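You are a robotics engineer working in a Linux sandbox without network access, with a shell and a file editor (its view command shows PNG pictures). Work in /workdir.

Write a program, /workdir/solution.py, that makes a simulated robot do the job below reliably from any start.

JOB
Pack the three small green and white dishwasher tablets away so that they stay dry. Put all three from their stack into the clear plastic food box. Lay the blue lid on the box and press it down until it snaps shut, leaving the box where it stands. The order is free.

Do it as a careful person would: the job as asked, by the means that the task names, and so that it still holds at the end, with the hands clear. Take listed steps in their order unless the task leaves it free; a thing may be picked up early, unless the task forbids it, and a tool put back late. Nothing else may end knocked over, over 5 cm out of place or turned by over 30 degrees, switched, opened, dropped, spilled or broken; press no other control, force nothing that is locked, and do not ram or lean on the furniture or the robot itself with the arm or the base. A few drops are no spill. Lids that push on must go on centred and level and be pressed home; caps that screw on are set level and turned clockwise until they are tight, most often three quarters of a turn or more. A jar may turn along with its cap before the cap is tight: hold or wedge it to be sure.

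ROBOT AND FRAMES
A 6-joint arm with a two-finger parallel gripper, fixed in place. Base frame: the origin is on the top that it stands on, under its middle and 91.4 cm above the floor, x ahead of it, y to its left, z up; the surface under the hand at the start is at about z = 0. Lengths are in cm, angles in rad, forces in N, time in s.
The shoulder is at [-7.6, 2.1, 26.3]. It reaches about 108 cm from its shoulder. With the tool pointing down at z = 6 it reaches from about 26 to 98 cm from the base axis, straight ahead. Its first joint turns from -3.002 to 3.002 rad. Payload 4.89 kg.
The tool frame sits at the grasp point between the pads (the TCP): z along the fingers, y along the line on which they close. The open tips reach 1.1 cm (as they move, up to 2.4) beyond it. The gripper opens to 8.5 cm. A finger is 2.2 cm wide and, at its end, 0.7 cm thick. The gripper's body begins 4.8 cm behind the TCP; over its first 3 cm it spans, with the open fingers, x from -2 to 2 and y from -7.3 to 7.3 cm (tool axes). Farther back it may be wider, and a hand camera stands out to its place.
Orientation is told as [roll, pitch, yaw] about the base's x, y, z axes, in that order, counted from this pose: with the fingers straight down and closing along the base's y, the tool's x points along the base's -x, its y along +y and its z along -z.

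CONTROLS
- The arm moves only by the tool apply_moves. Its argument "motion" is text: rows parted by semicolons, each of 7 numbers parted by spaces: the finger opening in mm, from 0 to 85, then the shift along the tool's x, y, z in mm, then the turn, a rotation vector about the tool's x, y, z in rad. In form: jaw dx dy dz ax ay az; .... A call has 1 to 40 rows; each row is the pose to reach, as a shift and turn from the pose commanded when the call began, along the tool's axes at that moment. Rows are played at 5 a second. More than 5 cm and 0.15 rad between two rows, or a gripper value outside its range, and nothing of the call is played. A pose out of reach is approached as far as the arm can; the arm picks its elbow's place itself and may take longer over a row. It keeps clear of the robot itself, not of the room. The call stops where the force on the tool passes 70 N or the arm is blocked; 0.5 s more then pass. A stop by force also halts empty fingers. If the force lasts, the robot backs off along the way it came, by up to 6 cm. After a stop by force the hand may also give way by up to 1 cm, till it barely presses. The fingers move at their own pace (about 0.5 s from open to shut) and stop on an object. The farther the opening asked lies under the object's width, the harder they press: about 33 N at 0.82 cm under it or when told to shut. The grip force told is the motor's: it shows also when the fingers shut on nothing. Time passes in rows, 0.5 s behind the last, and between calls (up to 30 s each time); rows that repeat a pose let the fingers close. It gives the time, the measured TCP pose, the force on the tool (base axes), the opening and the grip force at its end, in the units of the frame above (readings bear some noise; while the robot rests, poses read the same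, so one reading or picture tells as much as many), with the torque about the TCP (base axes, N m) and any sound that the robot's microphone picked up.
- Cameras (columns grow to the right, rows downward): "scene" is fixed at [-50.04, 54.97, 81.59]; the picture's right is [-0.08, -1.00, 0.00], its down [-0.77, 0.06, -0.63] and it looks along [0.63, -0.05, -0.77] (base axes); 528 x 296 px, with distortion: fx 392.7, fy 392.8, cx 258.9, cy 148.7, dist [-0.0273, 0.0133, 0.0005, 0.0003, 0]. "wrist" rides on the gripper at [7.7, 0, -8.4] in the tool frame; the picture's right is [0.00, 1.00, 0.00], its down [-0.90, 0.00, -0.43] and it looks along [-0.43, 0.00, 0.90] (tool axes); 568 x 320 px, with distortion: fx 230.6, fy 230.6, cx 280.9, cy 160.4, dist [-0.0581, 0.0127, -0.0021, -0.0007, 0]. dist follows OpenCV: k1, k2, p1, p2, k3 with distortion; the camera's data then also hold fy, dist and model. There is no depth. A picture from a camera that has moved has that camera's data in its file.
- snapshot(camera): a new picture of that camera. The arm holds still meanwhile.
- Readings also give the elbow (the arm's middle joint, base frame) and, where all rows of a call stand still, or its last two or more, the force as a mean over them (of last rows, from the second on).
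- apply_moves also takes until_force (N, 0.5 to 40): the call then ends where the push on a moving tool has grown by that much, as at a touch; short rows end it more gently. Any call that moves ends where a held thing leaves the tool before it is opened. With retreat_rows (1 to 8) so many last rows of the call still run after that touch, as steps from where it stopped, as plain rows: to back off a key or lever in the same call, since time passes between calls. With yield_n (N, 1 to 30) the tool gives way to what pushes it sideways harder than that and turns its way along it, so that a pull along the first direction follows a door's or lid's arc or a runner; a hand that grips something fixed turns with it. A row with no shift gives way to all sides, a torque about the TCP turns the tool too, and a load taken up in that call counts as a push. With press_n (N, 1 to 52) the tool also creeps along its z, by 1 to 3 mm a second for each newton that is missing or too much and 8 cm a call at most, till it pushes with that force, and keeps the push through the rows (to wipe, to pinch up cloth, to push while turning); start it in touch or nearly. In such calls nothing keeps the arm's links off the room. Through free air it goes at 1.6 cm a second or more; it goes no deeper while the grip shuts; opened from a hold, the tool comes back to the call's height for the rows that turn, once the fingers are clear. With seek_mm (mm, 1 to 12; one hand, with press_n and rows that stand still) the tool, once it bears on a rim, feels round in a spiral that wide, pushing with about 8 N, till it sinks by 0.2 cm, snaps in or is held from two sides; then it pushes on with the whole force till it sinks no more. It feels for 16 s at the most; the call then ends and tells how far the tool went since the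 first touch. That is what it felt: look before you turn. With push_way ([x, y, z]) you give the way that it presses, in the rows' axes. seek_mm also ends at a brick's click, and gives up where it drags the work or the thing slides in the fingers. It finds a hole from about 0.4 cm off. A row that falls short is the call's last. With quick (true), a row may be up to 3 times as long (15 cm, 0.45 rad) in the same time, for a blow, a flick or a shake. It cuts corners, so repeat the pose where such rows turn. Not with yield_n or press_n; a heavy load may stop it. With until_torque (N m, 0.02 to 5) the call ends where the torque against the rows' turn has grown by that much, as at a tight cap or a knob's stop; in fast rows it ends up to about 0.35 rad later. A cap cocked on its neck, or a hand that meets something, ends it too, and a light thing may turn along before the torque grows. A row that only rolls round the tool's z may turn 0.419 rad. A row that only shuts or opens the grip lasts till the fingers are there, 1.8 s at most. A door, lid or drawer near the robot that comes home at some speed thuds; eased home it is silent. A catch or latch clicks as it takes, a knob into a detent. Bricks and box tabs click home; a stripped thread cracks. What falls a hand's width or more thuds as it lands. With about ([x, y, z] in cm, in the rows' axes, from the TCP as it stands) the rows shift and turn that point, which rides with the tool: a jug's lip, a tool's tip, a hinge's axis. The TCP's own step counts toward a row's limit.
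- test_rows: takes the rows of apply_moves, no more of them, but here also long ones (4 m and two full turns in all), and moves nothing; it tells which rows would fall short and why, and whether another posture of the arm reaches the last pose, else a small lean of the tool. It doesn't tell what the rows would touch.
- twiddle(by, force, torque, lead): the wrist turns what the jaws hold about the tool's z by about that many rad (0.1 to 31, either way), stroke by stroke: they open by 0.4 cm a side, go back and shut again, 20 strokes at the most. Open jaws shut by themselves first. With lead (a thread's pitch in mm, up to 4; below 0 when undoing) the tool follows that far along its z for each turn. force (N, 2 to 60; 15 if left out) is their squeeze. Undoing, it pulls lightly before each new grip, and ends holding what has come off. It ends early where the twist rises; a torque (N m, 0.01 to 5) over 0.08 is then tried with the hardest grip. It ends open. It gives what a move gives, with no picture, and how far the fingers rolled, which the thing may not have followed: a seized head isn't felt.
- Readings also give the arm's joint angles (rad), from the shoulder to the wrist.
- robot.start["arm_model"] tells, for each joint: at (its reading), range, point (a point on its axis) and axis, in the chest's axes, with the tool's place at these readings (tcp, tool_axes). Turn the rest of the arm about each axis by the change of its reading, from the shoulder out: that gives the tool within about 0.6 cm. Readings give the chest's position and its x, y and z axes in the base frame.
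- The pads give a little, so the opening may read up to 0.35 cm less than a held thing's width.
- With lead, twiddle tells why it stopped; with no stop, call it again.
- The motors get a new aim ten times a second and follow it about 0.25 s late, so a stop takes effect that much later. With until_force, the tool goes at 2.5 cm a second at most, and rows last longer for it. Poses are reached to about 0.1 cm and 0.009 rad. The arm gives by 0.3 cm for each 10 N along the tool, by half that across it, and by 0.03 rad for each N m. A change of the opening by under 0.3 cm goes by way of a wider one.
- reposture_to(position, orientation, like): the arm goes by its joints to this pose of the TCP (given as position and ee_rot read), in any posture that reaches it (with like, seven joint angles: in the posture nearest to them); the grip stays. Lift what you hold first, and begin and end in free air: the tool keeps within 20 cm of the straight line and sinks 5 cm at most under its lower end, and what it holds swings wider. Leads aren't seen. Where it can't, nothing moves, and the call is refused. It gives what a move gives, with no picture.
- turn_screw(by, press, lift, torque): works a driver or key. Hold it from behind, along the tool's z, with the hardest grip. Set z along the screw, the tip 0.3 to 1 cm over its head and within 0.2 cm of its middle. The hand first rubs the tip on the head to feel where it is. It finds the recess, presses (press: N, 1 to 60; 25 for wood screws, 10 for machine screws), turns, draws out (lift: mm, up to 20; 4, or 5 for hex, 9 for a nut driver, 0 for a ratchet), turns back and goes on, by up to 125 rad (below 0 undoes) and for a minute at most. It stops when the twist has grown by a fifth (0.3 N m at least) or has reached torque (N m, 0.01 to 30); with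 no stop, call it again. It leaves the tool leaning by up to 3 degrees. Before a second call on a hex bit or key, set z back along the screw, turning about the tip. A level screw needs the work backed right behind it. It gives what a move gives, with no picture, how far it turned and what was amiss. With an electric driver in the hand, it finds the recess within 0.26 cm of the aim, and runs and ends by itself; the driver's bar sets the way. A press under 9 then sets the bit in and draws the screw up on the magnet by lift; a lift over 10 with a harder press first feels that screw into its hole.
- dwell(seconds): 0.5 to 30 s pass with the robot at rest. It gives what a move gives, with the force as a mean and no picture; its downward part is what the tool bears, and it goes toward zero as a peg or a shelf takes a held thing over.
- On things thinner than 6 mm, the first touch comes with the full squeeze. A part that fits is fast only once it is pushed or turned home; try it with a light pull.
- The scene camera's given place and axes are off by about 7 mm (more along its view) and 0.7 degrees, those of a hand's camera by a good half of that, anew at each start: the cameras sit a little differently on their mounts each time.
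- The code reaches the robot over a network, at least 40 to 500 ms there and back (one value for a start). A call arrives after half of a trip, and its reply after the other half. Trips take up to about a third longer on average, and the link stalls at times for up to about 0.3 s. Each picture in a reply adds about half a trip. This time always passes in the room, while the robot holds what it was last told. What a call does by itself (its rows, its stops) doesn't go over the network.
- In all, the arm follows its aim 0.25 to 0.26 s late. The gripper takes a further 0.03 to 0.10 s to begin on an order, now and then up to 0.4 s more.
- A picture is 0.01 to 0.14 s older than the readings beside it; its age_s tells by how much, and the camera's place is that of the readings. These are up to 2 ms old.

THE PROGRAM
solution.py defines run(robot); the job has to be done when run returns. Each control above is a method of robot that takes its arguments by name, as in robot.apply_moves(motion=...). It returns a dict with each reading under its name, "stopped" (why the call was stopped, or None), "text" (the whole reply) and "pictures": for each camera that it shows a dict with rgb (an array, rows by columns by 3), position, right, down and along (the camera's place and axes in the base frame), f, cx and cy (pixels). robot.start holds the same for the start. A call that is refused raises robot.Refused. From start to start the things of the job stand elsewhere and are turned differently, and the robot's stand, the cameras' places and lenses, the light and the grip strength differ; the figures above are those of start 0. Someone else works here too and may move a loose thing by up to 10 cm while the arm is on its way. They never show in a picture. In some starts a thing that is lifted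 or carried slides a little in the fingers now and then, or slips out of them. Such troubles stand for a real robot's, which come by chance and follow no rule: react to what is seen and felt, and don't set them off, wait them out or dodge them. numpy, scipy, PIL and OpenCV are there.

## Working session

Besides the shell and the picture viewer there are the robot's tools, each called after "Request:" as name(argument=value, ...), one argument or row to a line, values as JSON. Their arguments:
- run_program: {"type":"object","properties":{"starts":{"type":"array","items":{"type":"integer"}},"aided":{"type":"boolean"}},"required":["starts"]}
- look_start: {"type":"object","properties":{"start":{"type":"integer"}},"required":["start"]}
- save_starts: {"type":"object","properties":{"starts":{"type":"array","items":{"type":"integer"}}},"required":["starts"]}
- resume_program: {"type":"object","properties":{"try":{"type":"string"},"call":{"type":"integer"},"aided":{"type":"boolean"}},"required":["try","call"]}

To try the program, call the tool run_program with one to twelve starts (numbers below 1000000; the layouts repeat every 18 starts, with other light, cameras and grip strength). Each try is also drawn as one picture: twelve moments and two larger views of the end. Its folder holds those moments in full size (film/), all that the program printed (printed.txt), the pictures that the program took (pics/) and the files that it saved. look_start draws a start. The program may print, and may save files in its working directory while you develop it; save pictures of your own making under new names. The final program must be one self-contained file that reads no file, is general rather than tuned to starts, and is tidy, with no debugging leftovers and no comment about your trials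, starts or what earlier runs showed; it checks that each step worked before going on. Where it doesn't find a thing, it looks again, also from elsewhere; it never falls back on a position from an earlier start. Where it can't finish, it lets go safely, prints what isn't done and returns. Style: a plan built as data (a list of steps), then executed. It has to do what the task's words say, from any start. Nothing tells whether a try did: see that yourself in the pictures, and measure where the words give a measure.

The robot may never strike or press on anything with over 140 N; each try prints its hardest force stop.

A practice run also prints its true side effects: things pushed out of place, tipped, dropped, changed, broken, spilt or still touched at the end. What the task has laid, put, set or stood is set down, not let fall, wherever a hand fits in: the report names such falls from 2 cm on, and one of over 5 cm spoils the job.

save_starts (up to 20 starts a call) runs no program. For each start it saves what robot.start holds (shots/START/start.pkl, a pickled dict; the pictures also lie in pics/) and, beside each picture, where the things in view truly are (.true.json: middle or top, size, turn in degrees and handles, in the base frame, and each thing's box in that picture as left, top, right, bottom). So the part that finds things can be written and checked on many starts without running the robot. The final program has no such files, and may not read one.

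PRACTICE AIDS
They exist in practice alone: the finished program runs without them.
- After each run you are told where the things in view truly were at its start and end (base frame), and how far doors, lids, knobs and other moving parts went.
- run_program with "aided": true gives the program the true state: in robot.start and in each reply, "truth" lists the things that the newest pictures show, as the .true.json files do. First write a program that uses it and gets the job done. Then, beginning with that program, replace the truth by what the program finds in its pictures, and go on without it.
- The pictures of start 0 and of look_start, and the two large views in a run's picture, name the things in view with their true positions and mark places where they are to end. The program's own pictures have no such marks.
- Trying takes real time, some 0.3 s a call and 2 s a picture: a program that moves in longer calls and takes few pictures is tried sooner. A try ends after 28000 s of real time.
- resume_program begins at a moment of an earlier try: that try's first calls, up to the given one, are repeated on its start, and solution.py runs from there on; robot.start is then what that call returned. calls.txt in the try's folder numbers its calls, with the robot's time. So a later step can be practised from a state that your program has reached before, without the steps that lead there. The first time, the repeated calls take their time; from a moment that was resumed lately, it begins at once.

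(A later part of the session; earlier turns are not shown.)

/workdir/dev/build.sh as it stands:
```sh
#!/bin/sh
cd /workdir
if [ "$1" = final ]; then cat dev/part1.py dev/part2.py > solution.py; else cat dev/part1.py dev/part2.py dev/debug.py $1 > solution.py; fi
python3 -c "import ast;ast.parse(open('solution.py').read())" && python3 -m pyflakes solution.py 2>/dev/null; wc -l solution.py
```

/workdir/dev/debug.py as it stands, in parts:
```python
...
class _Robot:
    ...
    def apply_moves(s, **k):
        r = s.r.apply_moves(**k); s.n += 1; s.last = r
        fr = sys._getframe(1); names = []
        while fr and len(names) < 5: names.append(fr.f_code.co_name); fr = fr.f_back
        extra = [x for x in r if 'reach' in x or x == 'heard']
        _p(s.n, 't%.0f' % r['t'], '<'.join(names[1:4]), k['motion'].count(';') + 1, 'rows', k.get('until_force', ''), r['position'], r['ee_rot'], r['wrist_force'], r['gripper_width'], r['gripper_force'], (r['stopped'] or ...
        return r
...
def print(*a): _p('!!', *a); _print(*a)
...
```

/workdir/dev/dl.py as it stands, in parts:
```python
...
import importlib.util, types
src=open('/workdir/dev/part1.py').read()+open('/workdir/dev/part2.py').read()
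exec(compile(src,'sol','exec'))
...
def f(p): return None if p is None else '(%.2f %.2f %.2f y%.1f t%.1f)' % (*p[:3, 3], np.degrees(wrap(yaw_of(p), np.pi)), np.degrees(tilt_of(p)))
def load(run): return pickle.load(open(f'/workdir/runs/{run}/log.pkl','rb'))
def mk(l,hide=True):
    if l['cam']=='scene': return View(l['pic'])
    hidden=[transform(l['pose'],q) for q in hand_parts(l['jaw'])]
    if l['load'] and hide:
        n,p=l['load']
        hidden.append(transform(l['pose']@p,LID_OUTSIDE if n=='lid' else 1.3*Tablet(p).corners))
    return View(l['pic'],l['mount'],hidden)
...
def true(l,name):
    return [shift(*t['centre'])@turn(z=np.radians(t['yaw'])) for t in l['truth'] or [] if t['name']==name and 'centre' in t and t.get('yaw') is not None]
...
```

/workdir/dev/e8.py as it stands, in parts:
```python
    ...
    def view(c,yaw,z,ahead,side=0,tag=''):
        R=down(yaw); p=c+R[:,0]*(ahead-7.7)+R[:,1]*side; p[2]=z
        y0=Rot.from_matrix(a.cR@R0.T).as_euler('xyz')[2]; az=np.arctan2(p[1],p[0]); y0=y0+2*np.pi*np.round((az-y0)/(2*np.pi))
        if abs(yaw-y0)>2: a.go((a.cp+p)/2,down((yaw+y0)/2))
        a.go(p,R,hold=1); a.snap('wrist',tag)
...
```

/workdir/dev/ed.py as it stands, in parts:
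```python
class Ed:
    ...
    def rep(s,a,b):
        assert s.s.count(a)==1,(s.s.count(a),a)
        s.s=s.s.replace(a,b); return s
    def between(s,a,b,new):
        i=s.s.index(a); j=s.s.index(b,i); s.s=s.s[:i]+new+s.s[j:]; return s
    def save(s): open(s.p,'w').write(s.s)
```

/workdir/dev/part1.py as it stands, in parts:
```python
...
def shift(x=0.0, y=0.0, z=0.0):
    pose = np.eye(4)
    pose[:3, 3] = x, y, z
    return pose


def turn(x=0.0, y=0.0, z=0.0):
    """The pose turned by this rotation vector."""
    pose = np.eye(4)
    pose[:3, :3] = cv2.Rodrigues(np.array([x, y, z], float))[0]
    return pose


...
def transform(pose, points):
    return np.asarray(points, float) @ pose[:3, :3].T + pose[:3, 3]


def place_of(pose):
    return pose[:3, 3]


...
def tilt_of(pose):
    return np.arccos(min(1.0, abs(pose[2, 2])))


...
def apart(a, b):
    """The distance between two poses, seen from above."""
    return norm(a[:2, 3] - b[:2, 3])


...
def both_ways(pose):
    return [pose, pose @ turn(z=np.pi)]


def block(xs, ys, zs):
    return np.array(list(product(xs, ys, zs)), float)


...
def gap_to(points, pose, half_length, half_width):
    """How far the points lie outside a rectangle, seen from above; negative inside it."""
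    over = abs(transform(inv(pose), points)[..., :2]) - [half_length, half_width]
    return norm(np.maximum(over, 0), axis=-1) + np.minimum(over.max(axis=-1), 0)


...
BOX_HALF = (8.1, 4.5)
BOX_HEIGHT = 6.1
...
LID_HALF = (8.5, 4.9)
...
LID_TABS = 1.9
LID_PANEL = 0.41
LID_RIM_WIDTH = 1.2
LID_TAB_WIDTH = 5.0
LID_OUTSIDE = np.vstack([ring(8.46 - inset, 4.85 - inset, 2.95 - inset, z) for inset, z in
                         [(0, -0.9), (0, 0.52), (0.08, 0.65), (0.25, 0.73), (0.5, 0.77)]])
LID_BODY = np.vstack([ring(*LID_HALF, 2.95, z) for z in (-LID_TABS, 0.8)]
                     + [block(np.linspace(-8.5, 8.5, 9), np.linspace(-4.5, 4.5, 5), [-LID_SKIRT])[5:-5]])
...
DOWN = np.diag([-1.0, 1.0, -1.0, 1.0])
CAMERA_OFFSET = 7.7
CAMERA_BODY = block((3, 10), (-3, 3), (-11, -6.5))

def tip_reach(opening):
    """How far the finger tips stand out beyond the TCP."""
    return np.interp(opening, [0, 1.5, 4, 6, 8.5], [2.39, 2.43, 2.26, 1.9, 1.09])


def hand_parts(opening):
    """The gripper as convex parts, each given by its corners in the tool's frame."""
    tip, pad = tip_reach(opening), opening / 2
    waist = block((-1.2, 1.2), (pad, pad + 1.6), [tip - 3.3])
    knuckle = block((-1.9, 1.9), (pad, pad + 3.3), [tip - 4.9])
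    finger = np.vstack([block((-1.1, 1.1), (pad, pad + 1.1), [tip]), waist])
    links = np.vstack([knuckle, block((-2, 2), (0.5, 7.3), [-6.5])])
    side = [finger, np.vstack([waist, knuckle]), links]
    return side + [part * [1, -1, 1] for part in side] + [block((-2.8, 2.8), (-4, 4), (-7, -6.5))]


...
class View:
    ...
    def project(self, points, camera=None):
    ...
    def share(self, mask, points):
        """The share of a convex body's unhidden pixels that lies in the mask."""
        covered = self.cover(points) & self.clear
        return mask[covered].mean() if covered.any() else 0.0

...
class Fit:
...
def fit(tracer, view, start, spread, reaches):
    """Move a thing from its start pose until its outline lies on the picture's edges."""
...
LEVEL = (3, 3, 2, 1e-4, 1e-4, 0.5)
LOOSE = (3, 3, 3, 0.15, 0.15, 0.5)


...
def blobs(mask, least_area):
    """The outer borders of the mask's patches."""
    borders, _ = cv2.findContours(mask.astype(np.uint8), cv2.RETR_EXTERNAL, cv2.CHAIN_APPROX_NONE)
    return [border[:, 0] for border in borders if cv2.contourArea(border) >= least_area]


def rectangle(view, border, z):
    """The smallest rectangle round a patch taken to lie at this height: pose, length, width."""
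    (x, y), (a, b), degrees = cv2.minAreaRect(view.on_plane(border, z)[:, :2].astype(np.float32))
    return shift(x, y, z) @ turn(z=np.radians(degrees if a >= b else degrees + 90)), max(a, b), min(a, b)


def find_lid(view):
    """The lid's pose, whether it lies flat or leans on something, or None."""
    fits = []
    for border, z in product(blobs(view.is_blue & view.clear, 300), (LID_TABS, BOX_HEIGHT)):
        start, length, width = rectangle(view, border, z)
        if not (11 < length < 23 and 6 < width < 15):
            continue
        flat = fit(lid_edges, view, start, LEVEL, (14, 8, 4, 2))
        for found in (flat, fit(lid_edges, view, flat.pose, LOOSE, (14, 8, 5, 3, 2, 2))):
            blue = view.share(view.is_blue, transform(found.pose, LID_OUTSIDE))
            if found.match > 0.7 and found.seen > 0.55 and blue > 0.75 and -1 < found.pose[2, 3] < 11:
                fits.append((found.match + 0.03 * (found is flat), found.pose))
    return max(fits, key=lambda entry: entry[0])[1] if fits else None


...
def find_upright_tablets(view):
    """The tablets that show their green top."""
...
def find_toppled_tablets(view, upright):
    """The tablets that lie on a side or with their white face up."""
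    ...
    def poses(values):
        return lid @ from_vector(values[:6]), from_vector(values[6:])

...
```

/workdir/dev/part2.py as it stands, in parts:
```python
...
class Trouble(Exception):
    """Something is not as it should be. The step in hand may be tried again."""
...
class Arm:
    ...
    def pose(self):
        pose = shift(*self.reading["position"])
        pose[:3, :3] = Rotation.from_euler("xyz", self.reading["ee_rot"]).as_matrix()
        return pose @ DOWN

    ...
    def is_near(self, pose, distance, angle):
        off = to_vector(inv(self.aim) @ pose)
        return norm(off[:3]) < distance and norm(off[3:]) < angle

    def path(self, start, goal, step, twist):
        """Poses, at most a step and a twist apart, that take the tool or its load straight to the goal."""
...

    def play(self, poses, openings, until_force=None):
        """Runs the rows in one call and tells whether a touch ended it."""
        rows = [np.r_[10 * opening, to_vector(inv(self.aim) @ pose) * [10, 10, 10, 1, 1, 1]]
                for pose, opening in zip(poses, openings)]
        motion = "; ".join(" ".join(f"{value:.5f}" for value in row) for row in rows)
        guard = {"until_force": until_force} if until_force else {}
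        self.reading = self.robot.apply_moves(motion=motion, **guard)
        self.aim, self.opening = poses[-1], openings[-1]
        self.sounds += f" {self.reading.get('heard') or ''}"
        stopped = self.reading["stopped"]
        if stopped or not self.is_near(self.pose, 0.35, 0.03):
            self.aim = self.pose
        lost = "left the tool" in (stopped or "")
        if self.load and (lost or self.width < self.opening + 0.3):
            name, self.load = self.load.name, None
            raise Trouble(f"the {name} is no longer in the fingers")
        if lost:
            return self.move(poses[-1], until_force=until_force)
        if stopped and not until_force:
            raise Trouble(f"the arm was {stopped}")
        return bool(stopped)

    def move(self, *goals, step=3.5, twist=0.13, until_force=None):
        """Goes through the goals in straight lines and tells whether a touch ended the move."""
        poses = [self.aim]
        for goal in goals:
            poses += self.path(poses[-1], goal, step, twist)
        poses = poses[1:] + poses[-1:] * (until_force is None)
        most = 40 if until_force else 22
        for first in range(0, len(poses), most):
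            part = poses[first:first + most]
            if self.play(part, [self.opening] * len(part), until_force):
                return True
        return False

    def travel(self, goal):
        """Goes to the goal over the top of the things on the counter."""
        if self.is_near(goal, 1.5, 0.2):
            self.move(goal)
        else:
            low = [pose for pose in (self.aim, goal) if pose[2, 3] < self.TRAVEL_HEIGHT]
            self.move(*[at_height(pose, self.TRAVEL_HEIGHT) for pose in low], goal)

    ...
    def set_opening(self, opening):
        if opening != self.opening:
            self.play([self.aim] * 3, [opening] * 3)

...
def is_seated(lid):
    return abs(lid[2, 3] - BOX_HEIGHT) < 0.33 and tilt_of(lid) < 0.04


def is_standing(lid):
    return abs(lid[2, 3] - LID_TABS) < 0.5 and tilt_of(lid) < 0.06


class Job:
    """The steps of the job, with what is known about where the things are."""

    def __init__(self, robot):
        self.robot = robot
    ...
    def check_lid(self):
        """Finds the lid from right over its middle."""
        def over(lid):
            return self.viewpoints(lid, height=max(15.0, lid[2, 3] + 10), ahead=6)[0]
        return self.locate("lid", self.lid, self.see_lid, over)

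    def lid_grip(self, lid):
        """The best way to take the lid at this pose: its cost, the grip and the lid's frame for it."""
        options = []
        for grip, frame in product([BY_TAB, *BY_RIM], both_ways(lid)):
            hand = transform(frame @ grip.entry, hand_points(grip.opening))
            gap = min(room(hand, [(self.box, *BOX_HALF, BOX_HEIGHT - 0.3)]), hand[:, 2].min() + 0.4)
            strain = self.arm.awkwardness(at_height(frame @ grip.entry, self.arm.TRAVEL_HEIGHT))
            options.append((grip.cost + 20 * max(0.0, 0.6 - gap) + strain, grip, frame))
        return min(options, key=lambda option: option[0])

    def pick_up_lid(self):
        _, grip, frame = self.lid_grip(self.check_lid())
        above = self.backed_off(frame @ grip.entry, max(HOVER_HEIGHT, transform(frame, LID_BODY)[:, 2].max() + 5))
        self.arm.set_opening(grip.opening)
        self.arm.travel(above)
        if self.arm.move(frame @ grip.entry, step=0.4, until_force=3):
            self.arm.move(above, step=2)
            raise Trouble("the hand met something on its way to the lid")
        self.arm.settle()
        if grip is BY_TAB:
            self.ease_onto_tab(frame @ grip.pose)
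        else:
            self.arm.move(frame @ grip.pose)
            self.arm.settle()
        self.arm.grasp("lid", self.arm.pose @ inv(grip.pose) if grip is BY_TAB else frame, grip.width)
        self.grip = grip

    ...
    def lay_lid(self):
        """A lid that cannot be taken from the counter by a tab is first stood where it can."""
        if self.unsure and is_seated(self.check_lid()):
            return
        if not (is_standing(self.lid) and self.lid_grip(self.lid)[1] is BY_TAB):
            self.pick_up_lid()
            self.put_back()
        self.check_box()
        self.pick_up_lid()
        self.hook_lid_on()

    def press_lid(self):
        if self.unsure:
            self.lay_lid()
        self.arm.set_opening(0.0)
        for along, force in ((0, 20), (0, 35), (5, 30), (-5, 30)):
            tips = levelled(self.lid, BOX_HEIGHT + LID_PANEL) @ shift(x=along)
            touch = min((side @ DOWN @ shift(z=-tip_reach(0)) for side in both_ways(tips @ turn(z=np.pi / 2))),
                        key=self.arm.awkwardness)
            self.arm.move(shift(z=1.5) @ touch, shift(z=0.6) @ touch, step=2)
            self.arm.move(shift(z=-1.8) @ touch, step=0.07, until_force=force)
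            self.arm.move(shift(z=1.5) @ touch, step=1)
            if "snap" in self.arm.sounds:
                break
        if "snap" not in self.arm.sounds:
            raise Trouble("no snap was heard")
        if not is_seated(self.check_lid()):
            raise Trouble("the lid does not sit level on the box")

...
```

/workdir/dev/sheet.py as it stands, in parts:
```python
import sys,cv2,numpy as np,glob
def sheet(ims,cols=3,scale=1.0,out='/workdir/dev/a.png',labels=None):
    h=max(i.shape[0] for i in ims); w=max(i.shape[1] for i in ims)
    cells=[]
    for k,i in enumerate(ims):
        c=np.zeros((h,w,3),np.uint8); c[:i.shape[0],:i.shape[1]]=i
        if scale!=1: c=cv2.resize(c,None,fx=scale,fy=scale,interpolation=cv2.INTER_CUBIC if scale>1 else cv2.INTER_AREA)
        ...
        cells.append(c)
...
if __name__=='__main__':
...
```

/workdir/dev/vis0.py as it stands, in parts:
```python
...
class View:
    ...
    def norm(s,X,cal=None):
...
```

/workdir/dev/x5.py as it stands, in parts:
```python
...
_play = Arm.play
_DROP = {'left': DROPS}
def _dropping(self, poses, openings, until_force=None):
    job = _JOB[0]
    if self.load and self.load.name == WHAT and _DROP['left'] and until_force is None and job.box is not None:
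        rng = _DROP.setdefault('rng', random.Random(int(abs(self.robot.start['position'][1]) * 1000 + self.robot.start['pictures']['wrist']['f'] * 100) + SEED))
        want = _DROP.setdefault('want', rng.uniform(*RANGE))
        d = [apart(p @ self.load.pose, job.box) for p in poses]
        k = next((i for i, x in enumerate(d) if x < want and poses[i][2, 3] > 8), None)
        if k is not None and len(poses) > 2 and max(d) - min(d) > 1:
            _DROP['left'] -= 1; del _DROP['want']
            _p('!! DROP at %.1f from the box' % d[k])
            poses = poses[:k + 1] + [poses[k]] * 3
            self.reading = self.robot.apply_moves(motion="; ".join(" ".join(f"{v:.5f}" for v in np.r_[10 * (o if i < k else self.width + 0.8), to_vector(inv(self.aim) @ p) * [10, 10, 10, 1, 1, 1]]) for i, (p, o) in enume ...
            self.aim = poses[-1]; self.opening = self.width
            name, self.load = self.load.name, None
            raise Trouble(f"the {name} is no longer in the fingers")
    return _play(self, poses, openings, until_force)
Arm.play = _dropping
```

```bash
cd /workdir/dev && cat ed.py && cp part1.py part1_022.py && cp part2.py part2_022.py && python3 - <<'E'
from ed import Ed
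Ed('part1.py').rep('''LOOSE = (3, 3, 3, 0.15, 0.15, 0.5)
''','''LOOSE = (3, 3, 3, 0.4, 0.4, 0.5)
''').rep('''    for border, z in product(blobs(view.is_blue & view.clear, 300), (LID_TABS, BOX_HEIGHT)):
        start, length, width = rectangle(view, border, z)
        if not (11 < length < 23 and 6 < width < 15):
            continue
        flat = fit(lid_edges, view, start, LEVEL, (14, 8, 4, 2))
        for found in (flat, fit(lid_edges, view, flat.pose, LOOSE, (14, 8, 5, 3, 2, 2))):
            blue = view.share(view.is_blue, transform(found.pose, LID_OUTSIDE))
            if found.match > 0.7 and found.seen > 0.55 and blue > 0.75 and -1 < found.pose[2, 3] < 11:
                fits.append((found.match + 0.03 * (found is flat), found.pose))
''','''    guesses = [(LID_TABS, 0, LEVEL), (BOX_HEIGHT, 0, LEVEL), (4, 0, LOOSE), (4, 0.7, LOOSE), (4, -0.7, LOOSE)]
    for border, (z, roll, spread) in product(blobs(view.is_blue & view.clear, 300), guesses):
        start, length, width = rectangle(view, border, z)
        if 11 < length < 23 and 4 < width < 15:
            found = fit(lid_edges, view, start @ turn(x=roll), spread, (20, 14, 8, 5, 3, 2, 2))
            blue = view.share(view.is_blue, transform(found.pose, LID_OUTSIDE))
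            if found.match > 0.8 and found.seen > 0.55 and blue > 0.75 and -1 < found.pose[2, 3] < 11:
                fits.append((found.match + 0.03 * (spread is LEVEL), found.pose))
''').save()
E
cat > t_lid.py <<'E'
from dl import *
import glob,os,time
bad=0;n=0;T=0
for d in sorted(glob.glob('/workdir/runs/02[0-2]_*')):
    run=os.path.basename(d); L=load(run)
    for i,l in enumerate(L):
        t=[t for t in l['truth'] or [] if t['name']=='lid' and 'centre' in t]
        if l['cam']!='wrist' or (l['load'] and l['load'][0]=='lid') or not t: continue
        t=t[0]; v=mk(l)
        px=v.project([t['centre']])[0]
        if not(120<px[0]<440 and 50<px[1]<190): continue
        t0=time.time(); p=find_lid(v); T+=time.time()-t0; n+=1
        if p is None: print(run,i,'none',t['centre'],px.round()); continue
        c=transform(p,[[0,0,-0.1]])[0]; e=c-t['centre']; cal=not np.allclose(l['mount'],np.eye(4))
        if (norm(e)>0.35 or abs(np.degrees(tilt_of(p))-t['tilt'])>2.5) and cal and t['tilt']<170: print(run,i,f(p),t['centre'],t['tilt'],e.round(2))
print(n,T/n)
E
python3 t_lid.py
```

```text
class Ed:
    def __init__(s,p): s.p='/workdir/dev/'+p; s.s=open(s.p).read()
    def rep(s,a,b):
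        assert s.s.count(a)==1,(s.s.count(a),a)
        s.s=s.s.replace(a,b); return s
    def between(s,a,b,new):
        i=s.s.index(a); j=s.s.index(b,i); s.s=s.s[:i]+new+s.s[j:]; return s
    def save(s): open(s.p,'w').write(s.s)
021_start13 6 (3.89 88.09 1.57 y89.8 t0.0) [4.0, 88.0, 1.8] 0 [-0.11  0.09 -0.33]
022_start10 32 (7.04 70.40 3.13 y-54.6 t26.1) [7.3, 70.7, 3.8] 40 [-0.3  -0.33 -0.76]
022_start11 33 (-0.13 70.94 4.04 y15.5 t41.5) [-0.2, 70.9, 4.1] 46 [ 0.08 -0.03 -0.14]
257 0.125198019153877
```

```bash
cd /workdir/dev && python3 - <<'E'
from ed import Ed
e=Ed('part2.py')
e.rep('''def is_standing(lid):
    return abs(lid[2, 3] - LID_TABS) < 0.5 and tilt_of(lid) < 0.06
''','''def is_standing(lid):
    return abs(lid[2, 3] - LID_TABS) < 0.45 and tilt_of(lid) < 0.06


def is_leaning(lid):
    """Whether the lid is propped up aslant, with its low edge on the counter."""
    return tilt_of(lid) > 0.15 and transform(lid, LID_BODY)[:, 2].min() < 0.6
''')
e.rep('''    def lid_grip(self, lid):''','''    def finger_poses(self, tips):
        """The two poses that put the shut finger tips on this frame, the handier one first."""
        return sorted((side @ DOWN @ shift(z=-tip_reach(0)) for side in both_ways(tips)), key=self.arm.awkwardness)

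    def draw_lid_flat(self):
        """Drags a leaning lid downhill by its low edge, so that it comes off what props it up."""
        lid = self.lid
        low_edge = lid @ shift(*-lid[2, :2] / norm(lid[2, :2]) * np.subtract(LID_HALF, 0.9), LID_TOP)
        downhill = shift(*place_of(low_edge)) @ turn(z=np.arctan2(lid[1, 2], lid[0, 2]))
        touch = self.finger_poses(downhill @ shift(x=FINGER_HALF_WIDTH))[0]
        self.arm.set_opening(0.0)
        self.arm.travel(shift(z=2) @ touch)
        if self.arm.move(shift(z=-0.8) @ touch, step=0.1, until_force=4):
            self.arm.move(shift(*4 * downhill[:3, 0]) @ self.arm.aim @ shift(z=0.1), step=0.4)
        self.arm.move(shift(z=2) @ self.arm.aim, step=0.4)

    def flat_lid(self):
        """Finds the lid, and sees to it that it lies on the counter or on the box."""
        for _ in range(4):
            lid = self.check_lid()
            if is_leaning(lid):
                self.draw_lid_flat()
            elif lid[2, 3] < LID_TABS - 0.45:
                raise Trouble("the lid seems to lie upside down")
            else:
                return lid
        raise Trouble("the lid stays propped up")

    def lid_grip(self, lid):''')
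e.rep("_, grip, frame = self.lid_grip(self.check_lid())","_, grip, frame = self.lid_grip(self.flat_lid())")
e.rep("if self.unsure and is_seated(self.check_lid()):","if self.unsure and is_seated(self.flat_lid()):")
e.rep('''            touch = min((side @ DOWN @ shift(z=-tip_reach(0)) for side in both_ways(tips @ turn(z=np.pi / 2))),
                        key=self.arm.awkwardness)
''','''            touch = self.finger_poses(tips @ turn(z=np.pi / 2))[0]
''')
e.rep('''            part = poses[first:first + most]
''','''            part = poses[first:first + most]
            if not self.is_near(part[0], 4.9, 0.149):
                raise Trouble("the arm cannot follow this way")
''')
e.save()
Ed('part1.py').rep('''LID_PANEL = 0.41
''','''LID_PANEL = 0.41
LID_TOP = 0.77
''').rep("(0.5, 0.77)]","(0.5, LID_TOP)]").rep('''CAMERA_OFFSET = 7.7
''','''FINGER_HALF_WIDTH = 1.1
CAMERA_OFFSET = 7.7
''').rep("block((-1.1, 1.1), (pad, pad + 1.1), [tip])","block((-FINGER_HALF_WIDTH, FINGER_HALF_WIDTH), (pad, pad + 1.1), [tip])").save()
E
cat > t_top.py <<'E'
from dl import *
import glob,os,time
n=0;T=0
for d in sorted(glob.glob('/workdir/runs/02[0-2]_*')):
    run=os.path.basename(d); L=load(run)
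    for i,l in enumerate(L):
        if l['cam']!='wrist' or (l['load'] and l['load'][0]=='lid'): continue
        b=true(l,'food box')
        if not b or l['pose'][2,3]>13 or apart(b[0],l['pose'])>6: continue
        v=mk(l); t0=time.time(); up=find_upright_tablets(v); top=find_toppled_tablets(v,up); T+=time.time()-t0; n+=1
        tr=true(l,'dishwasher tablet')
        ins=lambda p: gap_to(place_of(p),b[0],*BOX_HALF)<-1.2
        ni=sum(ins(p) for p in tr); nu=sum(ins(t.pose) for t in up)
        if top or ni!=nu: print(run,i,'true inside',ni,'seen',nu,'toppled',[(f(t.pose),t.size,ins(t.pose)) for t in top])
print(n,T/n)
E
python3 t_top.py
(echo; echo "WHAT='lid'; DROPS=3; RANGE=(2,15); SEED=0"; cat x5.py) > x5a.py; ./build.sh dev/x5a.py
```

```text
132 0.2259867245500738
1268 solution.py
```

Request:
run_program(
  starts=[10,11,14,16],
  aided=true,
)

```text
start 10: the program ran to its end; ended at 831 s after 325 calls; force stops 0; side effects: none; picture: runs/023_start10/film.png
truly, at the start (base frame, cm): dishwasher tablet middle [4.0, 45.0, 4.0], turned -90.0 degrees; food box top [3.0, 62.3, 0.4], turned -72.0 degrees; dishwasher tablet middle [4.0, 45.0, 2.4], turned -90.0 degrees; dishwasher tablet middle [4.0, 45.0, 0.8], turned -90.0 degrees; food box middle [3.0, 62.3, 3.0], turned -72.0 degrees; dish brush middle [19.5, 32.0, 2.0], turned -87.0 degrees; teacup middle [31.5, 43.5, 3.1], turned 160.0 degrees; dinner plate middle [29.5, 63.5, 1.3], turned -90.0 degrees
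truly, at the end (base frame, cm): dishwasher tablet middle [4.6, 57.6, 1.2], turned -163.0 degrees; food box top [3.1, 62.2, 0.4], turned -72.0 degrees; dishwasher tablet middle [1.6, 66.6, 1.2], turned -160.0 degrees; dishwasher tablet middle [3.2, 62.1, 1.2], turned -162.0 degrees; food box middle [3.1, 62.2, 3.0], turned -72.0 degrees; lid middle [2.8, 75.8, 4.8], turned -82.0 degrees; cereal bowl middle [25.0, 86.0, 3.4], turned -90.0 degrees; teaspoon middle [24.0, 98.0, 0.7], turned 7.0 degrees; fork middle [25.5, 103.5, 1.1], turned -6.0 degrees; kitchen scale tare button middle [19.7, 121.1, 1.9], slid to -0.0 (shut 0.0, open 0.2); dinner plate middle [29.5, 63.5, 1.3], turned -90.0 degrees
truly, parts that move: kitchen scale tare button slides from 0 (shut) to 2 (open) mm: -0 at the start, -0 to -0 on the way, -0 at the end; end drawer slides from 0 (shut) to 420 (open) mm: 0 at the start, 0 to 0 on the way, 0 at the end; dial turns from 0 (shut) to 355 (open) degrees: 0 at the start, 0 to 0 on the way, 0 at the end; top drawer slides from 0 (shut) to 420 (open) mm: 0 at the start, 0 to 0 on the way, 0 at the end; kettle switch turns from 0 (shut) to 14 (open) degrees: 0 at the start, 0 to 0 on the way, 0 at the end
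While trying to lay the lid on the box: the lid is no longer in the fingers.
While trying to lay the lid on the box: the lid stays propped up.
While trying to lay the lid on the box: the lid stays propped up.
While trying to lay the lid on the box: the lid stays propped up.
While trying to lay the lid on the box: the lid stays propped up.
While trying to lay the lid on the box: the lid stays propped up.
While trying to lay the lid on the box: the lid stays propped up.
While trying to lay the lid on the box: the lid stays propped up.
While trying to lay the lid on the box: the lid stays propped up.
While trying to lay the lid on the box: the lid stays propped up.
Not done: lay the lid on the box; press the lid until it snaps shut

start 11: the program ran to its end; ended at 719 s after 329 calls; force stops 0; side effects: none; picture: runs/023_start11/film.png
truly, at the start (base frame, cm): dishwasher tablet middle [4.0, 45.0, 4.0], turned -90.0 degrees; food box top [0.2, 64.2, 0.4], turned -151.0 degrees; dishwasher tablet middle [4.0, 45.0, 2.4], turned -90.0 degrees; dishwasher tablet middle [4.0, 45.0, 0.8], turned -90.0 degrees; food box middle [0.2, 64.2, 3.0], turned -151.0 degrees
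truly, at the end (base frame, cm): dishwasher tablet middle [-3.8, 62.4, 1.2], turned -64.0 degrees; food box top [0.5, 64.2, 0.4], turned -155.0 degrees; dishwasher tablet middle [4.9, 66.3, 1.2], turned -65.0 degrees; dishwasher tablet middle [0.6, 64.2, 1.2], turned -65.0 degrees; food box middle [0.5, 64.2, 3.0], turned -155.0 degrees; lid middle [1.9, 72.4, 3.9], turned 13.0 degrees; cereal bowl middle [25.0, 86.0, 3.4], turned -90.0 degrees; teaspoon middle [24.0, 98.0, 0.7], turned 7.0 degrees; dishwasher power button middle [-6.3, 75.8, -14.3], slid to -0.0 (shut 0.0, open 0.2); dishwasher program dial middle [-7.2, 69.8, -13.7], turned to 0.0 degrees (shut 0.0, open 240.0); dinner plate middle [29.5, 63.5, 1.3], turned -90.0 degrees; fork middle [25.5, 103.5, 1.1], turned -6.0 degrees
truly, parts that move: dishwasher program dial turns from 0 (shut) to 240 (open) degrees: 0 at the start, 0 to 0 on the way, 0 at the end; dishwasher power button slides from 0 (shut) to 2 (open) mm: -0 at the start, -0 to -0 on the way, -0 at the end; kitchen scale tare button slides from 0 (shut) to 2 (open) mm: -0 at the start, -0 to -0 on the way, -0 at the end; end drawer slides from 0 (shut) to 420 (open) mm: 0 at the start, 0 to 0 on the way, 0 at the end; dishwasher start button slides from 0 (shut) to 2 (open) mm: -0 at the start, -0 to -0 on the way, -0 at the end; top drawer slides from 0 (shut) to 420 (open) mm: 0 at the start, 0 to 0 on the way, 0 at the end; kettle switch turns from 0 (shut) to 14 (open) degrees: 0 at the start, 0 to 0 on the way, 0 at the end
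While trying to lay the lid on the box: the lid is no longer in the fingers.
While trying to lay the lid on the box: the lid is no longer in the fingers.
While trying to lay the lid on the box: the lid stays propped up.
While trying to lay the lid on the box: the lid stays propped up.
While trying to lay the lid on the box: the lid stays propped up.
While trying to lay the lid on the box: the lid stays propped up.
While trying to lay the lid on the box: the lid stays propped up.
While trying to lay the lid on the box: the lid stays propped up.
While trying to lay the lid on the box: the lid stays propped up.
While trying to lay the lid on the box: the lid stays propped up.
Not done: lay the lid on the box; press the lid until it snaps shut

start 14: the program ran to its end; ended at 700 s after 332 calls; force stops 0; side effects: none; picture: runs/023_start14/film.png
truly, at the start (base frame, cm): dishwasher tablet middle [31.1, 32.5, 4.0], turned -135.0 degrees; food box top [46.7, 50.3, 0.4], turned 90.0 degrees; dishwasher tablet middle [31.1, 32.5, 2.4], turned -135.0 degrees; dishwasher tablet middle [31.1, 32.5, 0.8], turned -135.0 degrees; food box middle [46.7, 50.3, 3.0], turned 90.0 degrees
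truly, at the end (base frame, cm): dishwasher tablet middle [46.6, 45.4, 1.2], turned 179.0 degrees; food box top [46.7, 50.1, 0.4], turned 90.0 degrees; dishwasher tablet middle [46.8, 54.7, 1.2], turned -178.0 degrees; dishwasher tablet middle [46.9, 50.1, 1.2], turned -180.0 degrees; food box middle [46.7, 50.1, 3.0], turned 90.0 degrees; lid middle [54.4, 51.9, 3.8], turned -83.0 degrees; cereal bowl middle [74.9, 46.7, 3.4], turned -135.0 degrees; teaspoon middle [82.7, 55.9, 0.7], turned -38.0 degrees; dinner plate middle [62.2, 27.6, 1.3], turned -135.0 degrees; fork middle [87.7, 58.7, 1.1], turned -51.0 degrees; tumbler middle [82.0, 31.1, 4.6], turned -135.0 degrees; measuring jug middle [94.4, 41.4, 7.3], turned 35.0 degrees; kettle switch middle [73.3, 16.2, 3.8], turned to 0.0 degrees (shut 0.0, open 14.0); dishwasher power button middle [45.5, 61.6, -14.3], slid to -0.0 (shut 0.0, open 0.2); dishwasher program dial middle [40.7, 58.0, -13.7], turned to 0.0 degrees (shut 0.0, open 240.0)
truly, parts that move: dishwasher program dial turns from 0 (shut) to 240 (open) degrees: 0 at the start, 0 to 0 on the way, 0 at the end; dishwasher power button slides from 0 (shut) to 2 (open) mm: -0 at the start, -0 to -0 on the way, -0 at the end; kitchen scale tare button slides from 0 (shut) to 2 (open) mm: -0 at the start, -0 to -0 on the way, -0 at the end; end drawer slides from 0 (shut) to 420 (open) mm: 0 at the start, 0 to 0 on the way, 0 at the end; dial turns from 0 (shut) to 355 (open) degrees: 0 at the start, 0 to 0 on the way, 0 at the end; top drawer slides from 0 (shut) to 420 (open) mm: 0 at the start, 0 to 0 on the way, 0 at the end; kettle switch turns from 0 (shut) to 14 (open) degrees: 0 at the start, 0 to 0 on the way, 0 at the end
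While trying to lay the lid on the box: the lid is no longer in the fingers.
While trying to lay the lid on the box: the lid is no longer in the fingers.
While trying to lay the lid on the box: the lid stays propped up.
While trying to lay the lid on the box: the lid stays propped up.
While trying to lay the lid on the box: the lid stays propped up.
While trying to lay the lid on the box: the lid stays propped up.
While trying to lay the lid on the box: the lid stays propped up.
While trying to lay the lid on the box: the lid stays propped up.
While trying to lay the lid on the box: the lid stays propped up.
While trying to lay the lid on the box: the lid stays propped up.
Not done: lay the lid on the box; press the lid until it snaps shut

start 16: the program ran to its end; ended at 399 s after 203 calls; force stops 0; side effects: none; picture: runs/023_start16/film.png
truly, at the start (base frame, cm): dishwasher tablet middle [4.0, 40.0, 4.0], turned -90.0 degrees; food box top [-0.1, 53.0, 0.4], turned -161.0 degrees; dishwasher tablet middle [4.0, 40.0, 2.4], turned -90.0 degrees; dishwasher tablet middle [4.0, 40.0, 0.8], turned -90.0 degrees; food box middle [-0.1, 53.0, 3.0], turned -161.0 degrees; teacup middle [31.5, 38.5, 3.1], turned 160.0 degrees; kettle lid middle [55.1, 63.4, 21.5], turned to -0.0 degrees (shut 0.0, open 82.0); kettle switch middle [45.4, 58.2, 3.8], turned to 0.0 degrees (shut 0.0, open 14.0); mug middle [32.5, 25.0, 4.8], turned 110.0 degrees; kettle middle [55.0, 60.6, 11.4], turned -90.0 degrees; dinner plate middle [29.5, 58.5, 1.3], turned -90.0 degrees; sheet of paper middle [55.0, 28.8, 0.0], its own corners [[42.8, 16.0, 0.1], [64.3, 13.8, 0.1], [67.2, 41.5, 0.0], [45.7, 43.8, 0.0]], 100% lying open; dish brush middle [19.5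, 27.0, 2.0], turned -87.0 degrees; kettle base middle [55.0, 63.8, 1.2], turned -90.0 degrees; tumbler middle [41.0, 75.0, 4.6], turned -90.0 degrees; sponge middle [31.5, 10.0, 1.6]
truly, at the end (base frame, cm): dishwasher tablet middle [-4.9, 51.6, 1.2], turned -72.0 degrees; food box top [-0.6, 52.9, 0.4], turned -161.0 degrees; dishwasher tablet middle [3.6, 54.4, 1.2], turned -72.0 degrees; dishwasher tablet middle [-0.7, 53.0, 1.2], turned -72.0 degrees; food box middle [-0.6, 52.9, 3.0], turned -161.0 degrees; lid middle [-3.1, 64.8, 0.8], turned 16.0 degrees; cereal bowl middle [25.0, 81.0, 3.4], turned -90.0 degrees; dinner plate middle [29.5, 58.5, 1.3], turned -90.0 degrees
truly, parts that move: kettle lid turns from 0 (shut) to 82 (open) degrees: -0 at the start, -0 to -0 on the way, -0 at the end; kettle switch turns from 0 (shut) to 14 (open) degrees: 0 at the start, 0 to 0 on the way, 0 at the end; kitchen scale tare button slides from 0 (shut) to 2 (open) mm: -0 at the start, -0 to -0 on the way, -0 at the end; end drawer slides from 0 (shut) to 420 (open) mm: 0 at the start, 0 to 0 on the way, 0 at the end
While trying to lay the lid on the box: the lid is no longer in the fingers.
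While trying to lay the lid on the box: the lid is no longer in the fingers.
While trying to lay the lid on the box: the lid is no longer in the fingers.
While trying to lay the lid on the box: the lid stays propped up.
While trying to lay the lid on the box: the lid stays propped up.
While trying to lay the lid on the box: the lid seems to lie upside down.
While trying to lay the lid on the box: the lid seems to lie upside down.
While trying to lay the lid on the box: the lid seems to lie upside down.
While trying to lay the lid on the box: the lid seems to lie upside down.
While trying to lay the lid on the box: the lid seems to lie upside down.
Not done: lay the lid on the box; press the lid until it snaps shut
```

```bash
cd /workdir/dev && for s in 10 11 16; do echo == $s; grep -n -m1 draw_lid ../runs/023_start$s/trace.txt | cut -c1-20; n=$(grep -n -m1 draw_lid ../runs/023_start$s/trace.txt | cut -d: -f1); sed -n "$((n-2)),$((n+16))p" ../runs/023_start$s/trace.txt | cut -c1-200; done
```

```text
== 10
119:86 t159 _droppin
85 PIC 20 wrist dish [4.6, 57.6, 1.2] -163.0 t0 | dish [1.6, 66.6, 1.2] -160.0 t0 | dish [3.2, 62.1, 1.2] -162.0 t0 | food [3.1, 62.2, 3.0] -72.0 t0 | lid [2.9, 76.4, 4.8] -82.0 t21
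     see_lid (2.90 76.35 4.86 y-82.0 t21.3)
86 t159 _dropping<set_opening<draw_lid_flat 3 rows  [4.58, 76.41, 14.97] [-0.002, 0.003, 0.133] [0.3, 0.8, -0.1] 0.0 32.9  
87 t162 _dropping<move<travel 16 rows  [1.75, 84.67, 7.15] [0.002, 0.005, 1.712] [0.1, -0.3, 0.6] 0.0 32.5  
88 t168 _dropping<move<draw_lid_flat 28 rows 4 [1.76, 84.71, 5.23] [0.0, 0.005, 1.712] [-0.9, 0.0, -0.9] 0.0 32.9 stopped in row 22: the force on the tool changed by as much  
89 t171 _dropping<move<draw_lid_flat 12 rows  [1.16, 88.69, 5.15] [0.0, 0.005, 1.712] [-0.5, 0.3, -0.6] 0.0 32.9  
90 t172 _dropping<move<draw_lid_flat 6 rows  [1.09, 88.66, 7.1] [0.0, 0.005, 1.712] [0.0, 0.4, 0.1] 0.0 32.9  
91 t176 _dropping<move<travel 16 rows  [1.11, 76.0, 15.07] [-0.003, 0.0, -3.0] [-0.1, 0.7, 0.6] 0.0 33.6  
92 PIC 21 wrist dish [4.6, 57.6, 1.2] -163.0 t0 | dish [1.6, 66.6, 1.2] -160.0 t0 | dish [3.2, 62.1, 1.2] -162.0 t0 | food [3.1, 62.2, 3.0] -72.0 t0 | lid [2.9, 76.4, 4.8] -82.0 t21
     see_lid (2.84 76.34 4.84 y-82.0 t21.5)
93 t180 _dropping<move<travel 15 rows  [1.49, 84.69, 7.19] [0.004, 0.0, 1.735] [0.2, 0.8, 0.7] 0.0 33.2  
94 t186 _dropping<move<draw_lid_flat 28 rows 4 [1.51, 84.75, 5.21] [0.004, 0.0, 1.735] [0.0, -0.2, 1.1] 0.0 32.6 stopped in row 24: the force on the tool changed by as much  
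95 t189 _dropping<move<draw_lid_flat 12 rows  [0.81, 88.56, 5.09] [0.004, 0.0, 1.735] [-0.1, -0.7, -0.3] 0.0 33.6  
96 t191 _dropping<move<draw_lid_flat 6 rows  [0.83, 88.67, 7.06] [0.004, 0.0, 1.735] [0.0, -0.5, -0.1] 0.0 33.1  
97 t194 _dropping<move<travel 15 rows  [1.09, 76.04, 14.96] [-0.005, 0.002, -3.007] [-0.1, -0.6, 0.3] 0.0 33.1  
98 PIC 22 wrist dish [4.6, 57.6, 1.2] -163.0 t0 | dish [1.6, 66.6, 1.2] -160.0 t0 | dish [3.2, 62.1, 1.2] -162.0 t0 | food [3.1, 62.2, 3.0] -72.0 t0 | lid [2.9, 76.3, 4.8] -82.0 t21
     see_lid (2.87 76.35 4.84 y-82.1 t21.4)
99 t198 _dropping<move<travel 15 rows  [1.6, 84.72, 7.1] [-0.009, 0.002, 1.732] [0.4, -0.3, -0.3] 0.0 33.1  
100 t203 _dropping<move<draw_lid_flat 28 rows 4 [1.59, 84.61, 5.26] [-0.009, 0.002, 1.732] [0.1, 0.3, 0.5] 0.0 33.3 stopped in row 22: the force on the tool changed by as much  
== 11
161:118 t212 _droppi
117 PIC 26 wrist dish [-3.8, 62.4, 1.2] -64.0 t0 | dish [4.9, 66.3, 1.2] -65.0 t0 | dish [0.6, 64.2, 1.2] -65.0 t0 | food [0.5, 64.3, 3.0] -155.0 t0 | lid [1.9, 73.2, 3.8] 14.0 t40
     see_lid (1.90 73.24 3.76 y14.0 t39.6)
118 t212 _dropping<set_opening<draw_lid_flat 3 rows  [1.46, 75.0, 15.01] [0.002, 0.002, 1.808] [-0.2, 0.1, 0.2] 0.0 28.1  
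119 t214 _dropping<move<travel 5 rows  [0.66, 77.79, 6.11] [0.002, -0.002, 1.815] [0.1, 0.3, 0.0] 0.0 28.4  
120 t219 _dropping<move<draw_lid_flat 28 rows 4 [0.81, 77.94, 4.06] [0.002, -0.002, 1.815] [1.5, 0.3, 0.4] 0.0 29.2 stopped in row 25: the force on the tool changed by as much  
121 t222 _dropping<move<draw_lid_flat 12 rows  [-0.13, 81.67, 3.98] [0.002, -0.002, 1.815] [0.1, 0.0, 0.9] 0.0 28.7  
122 t224 _dropping<move<draw_lid_flat 6 rows  [-0.26, 81.81, 6.02] [0.002, -0.002, 1.815] [0.2, 0.6, -0.3] 0.0 28.2  
123 t226 _dropping<move<travel 6 rows  [1.59, 74.63, 15.08] [0.002, -0.002, 1.815] [-0.3, 0.6, 0.6] 0.0 28.3  
124 PIC 27 wrist dish [-3.8, 62.4, 1.2] -64.0 t0 | dish [4.9, 66.3, 1.2] -65.0 t0 | dish [0.6, 64.2, 1.2] -65.0 t0 | food [0.5, 64.3, 3.0] -155.0 t0 | lid [1.9, 73.1, 3.8] 14.0 t40
     see_lid (1.91 73.24 3.74 y13.9 t39.6)
125 t228 _dropping<move<travel 5 rows  [0.84, 77.52, 6.17] [0.002, -0.002, 1.815] [-0.4, -0.4, -0.4] 0.0 28.4  
126 t234 _dropping<move<draw_lid_flat 28 rows 4 [0.66, 77.74, 4.18] [0.002, -0.002, 1.815] [0.0, -0.9, -0.1] 0.0 28.3 stopped in row 23: the force on the tool changed by as much  
127 t237 _dropping<move<draw_lid_flat 12 rows  [-0.22, 81.57, 4.01] [0.002, -0.002, 1.815] [0.4, -0.8, 0.0] 0.0 29.0  
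128 t238 _dropping<move<draw_lid_flat 6 rows  [-0.17, 81.58, 6.05] [0.002, -0.002, 1.815] [-0.1, -0.5, 0.1] 0.0 27.9  
129 t240 _dropping<move<travel 6 rows  [1.69, 74.96, 14.83] [-0.007, 0.003, 1.815] [-0.7, -0.2, -0.1] 0.0 28.1  
130 PIC 28 wrist dish [-3.8, 62.4, 1.2] -64.0 t0 | dish [4.9, 66.3, 1.2] -65.0 t0 | dish [0.6, 64.2, 1.2] -65.0 t0 | food [0.5, 64.3, 3.0] -155.0 t0 | lid [1.9, 73.1, 3.8] 14.0 t40
     see_lid (1.91 73.24 3.76 y13.7 t39.5)
131 t242 _dropping<move<travel 5 rows  [0.9, 77.68, 6.49] [-0.005, 0.004, 1.815] [1.5, 0.3, -0.6] 0.0 28.1  
132 t248 _dropping<move<draw_lid_flat 28 rows 4 [0.79, 77.69, 4.21] [-0.005, 0.004, 1.815] [-0.2, -0.3, 0.0] 0.0 28.5 stopped in row 23: the force on the tool changed by as much  
== 16
165:121 t227 _droppi
120 PIC 27 wrist dish [-4.9, 51.6, 1.2] -71.0 t0 | dish [3.6, 54.4, 1.2] -72.0 t0 | dish [-0.7, 53.1, 1.2] -71.0 t0 | food [-0.6, 53.0, 3.0] -161.0 t0 | lid [-1.4, 59.5, 4.2] 13.0 t48
     see_lid (-1.50 59.55 4.14 y12.7 t47.3)
121 t227 _dropping<set_opening<draw_lid_flat 3 rows  [-1.88, 61.25, 14.87] [0.002, 0.0, 1.799] [-0.2, -0.2, 0.2] 0.03 19.3  
122 t229 _dropping<move<travel 5 rows  [-2.45, 63.83, 6.04] [0.002, 0.0, 1.791] [-0.2, -0.4, -0.2] 0.03 19.7  
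123 t235 _dropping<move<draw_lid_flat 28 rows 4 [-2.42, 63.85, 3.27] [0.002, 0.0, 1.791] [0.8, -1.1, -0.4] 0.03 19.1  
124 t237 _dropping<move<draw_lid_flat 6 rows  [-2.43, 63.8, 5.26] [0.002, 0.0, 1.791] [-0.1, -0.3, 1.1] 0.03 20.3  
125 t239 _dropping<move<travel 5 rows  [-1.82, 61.19, 14.99] [0.002, 0.0, 1.791] [0.2, 0.1, -0.7] 0.03 18.6  
126 PIC 28 wrist dish [-4.9, 51.6, 1.2] -72.0 t0 | dish [3.6, 54.4, 1.2] -72.0 t0 | dish [-0.7, 53.0, 1.2] -72.0 t0 | food [-0.6, 52.9, 3.0] -161.0 t0 | lid [-1.3, 59.0, 4.3] 15.0 t51
     see_lid (-1.42 59.07 4.30 y15.0 t50.2)
127 t241 _dropping<move<travel 5 rows  [-2.48, 63.17, 5.97] [0.002, 0.003, 1.824] [0.4, -0.4, 0.2] 0.03 19.1  
128 t247 _dropping<move<draw_lid_flat 28 rows 4 [-2.49, 63.23, 3.27] [0.002, 0.003, 1.824] [-0.1, -0.8, -0.3] 0.03 19.2  
129 t249 _dropping<move<draw_lid_flat 6 rows  [-2.44, 63.16, 5.28] [0.002, 0.003, 1.824] [-0.2, 0.0, 0.4] 0.03 19.2  
130 t251 _dropping<move<travel 5 rows  [-1.72, 60.64, 14.97] [0.002, 0.0, 1.832] [-0.4, 0.0, 0.3] 0.03 19.1  
131 PIC 29 wrist dish [-4.9, 51.6, 1.2] -72.0 t0 | dish [3.6, 54.4, 1.2] -72.0 t0 | dish [-0.7, 53.0, 1.2] -72.0 t0 | food [-0.6, 52.9, 3.0] -161.0 t0 | lid [-1.2, 58.6, 4.4] 16.0 t54
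     see_lid (-1.28 58.69 4.43 y16.9 t53.7)
132 t253 _dropping<move<travel 5 rows  [-2.43, 62.5, 5.99] [0.001, 0.002, 1.85] [0.0, -0.1, 0.3] 0.03 19.4  
133 t259 _dropping<move<draw_lid_flat 28 rows 4 [-2.35, 62.66, 3.18] [0.001, 0.004, 1.85] [-0.9, 0.3, 0.7] 0.03 19.9  
134 t261 _dropping<move<draw_lid_flat 6 rows  [-2.33, 62.67, 5.22] [0.001, 0.002, 1.85] [0.6, -0.4, 0.7] 0.03 19.3  
135 t263 _dropping<move<travel 5 rows  [-1.69, 60.31, 14.96] [0.0, -0.002, 1.868] [0.4, 0.4, 0.1] 0.03 19.4  
```

```bash
cd /workdir/dev && python3 - <<'E'
from ed import Ed
e=Ed('part2.py')
e.between('    def draw_lid_flat(self):','    def flat_lid(self):','''    def draw_lid_flat(self):
        """Drags a leaning lid downhill by its low side, so that it comes off what props it up."""
        lid = self.lid
        low_side = lid @ shift(*-lid[2, :2] / norm(lid[2, :2]) * np.subtract(LID_HALF, 2.0), LID_PANEL)
        downhill = shift(*place_of(low_side)) @ turn(z=np.arctan2(lid[1, 2], lid[0, 2]))
        touch = self.finger_poses(downhill @ shift(x=FINGER_HALF_WIDTH))[0]
        self.arm.set_opening(0.0)
        self.arm.travel(shift(z=2) @ touch)
        self.arm.move(shift(z=-0.5) @ touch, step=0.1, until_force=2)
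        self.arm.drag(shift(*4.5 * downhill[:3, 0]) @ self.arm.aim, force=4)
        self.arm.move(shift(z=2) @ self.arm.aim, step=0.3)

''')
e.rep('''    def play(self, poses, openings, until_force=None):
        """Runs the rows in one call and tells whether a touch ended it."""''','''    def play(self, poses, openings, until_force=None, press_n=None):
        """Runs the rows in one call and tells whether a touch ended it."""''')
e.rep('''        guard = {"until_force": until_force} if until_force else {}
        self.reading = self.robot.apply_moves(motion=motion, **guard)
''','''        forces = {"until_force": until_force, "press_n": press_n}
        self.reading = self.robot.apply_moves(motion=motion, **{key: value for key, value in forces.items() if value})
''')
e.rep('''    def travel(self, goal):''','''    def drag(self, goal, force):
        """Goes slowly to the goal while it presses on what it touches."""
        poses = [self.aim] * 4 + self.path(self.aim, goal, 0.2, 0.01)
        self.play(poses, [self.opening] * len(poses), press_n=force)

    def travel(self, goal):''')
e.save()
Ed('x5.py').rep("def _dropping(self, poses, openings, until_force=None):","def _dropping(self, poses, openings, until_force=None, **k2):").rep("return _play(self, poses, openings, until_force)","return _play(self, poses, openings, until_force, **k2)").save()
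Ed('debug.py').rep("names.append(fr.f_code.co_name); fr = fr.f_back","names += [fr.f_code.co_name] * (fr.f_code.co_name != '_dropping'); fr = fr.f_back").save()
E
(echo; echo "WHAT='lid'; DROPS=3; RANGE=(2,15); SEED=0"; cat x5.py) > x5a.py; ./build.sh dev/x5a.py
```

```text
1273 solution.py
```

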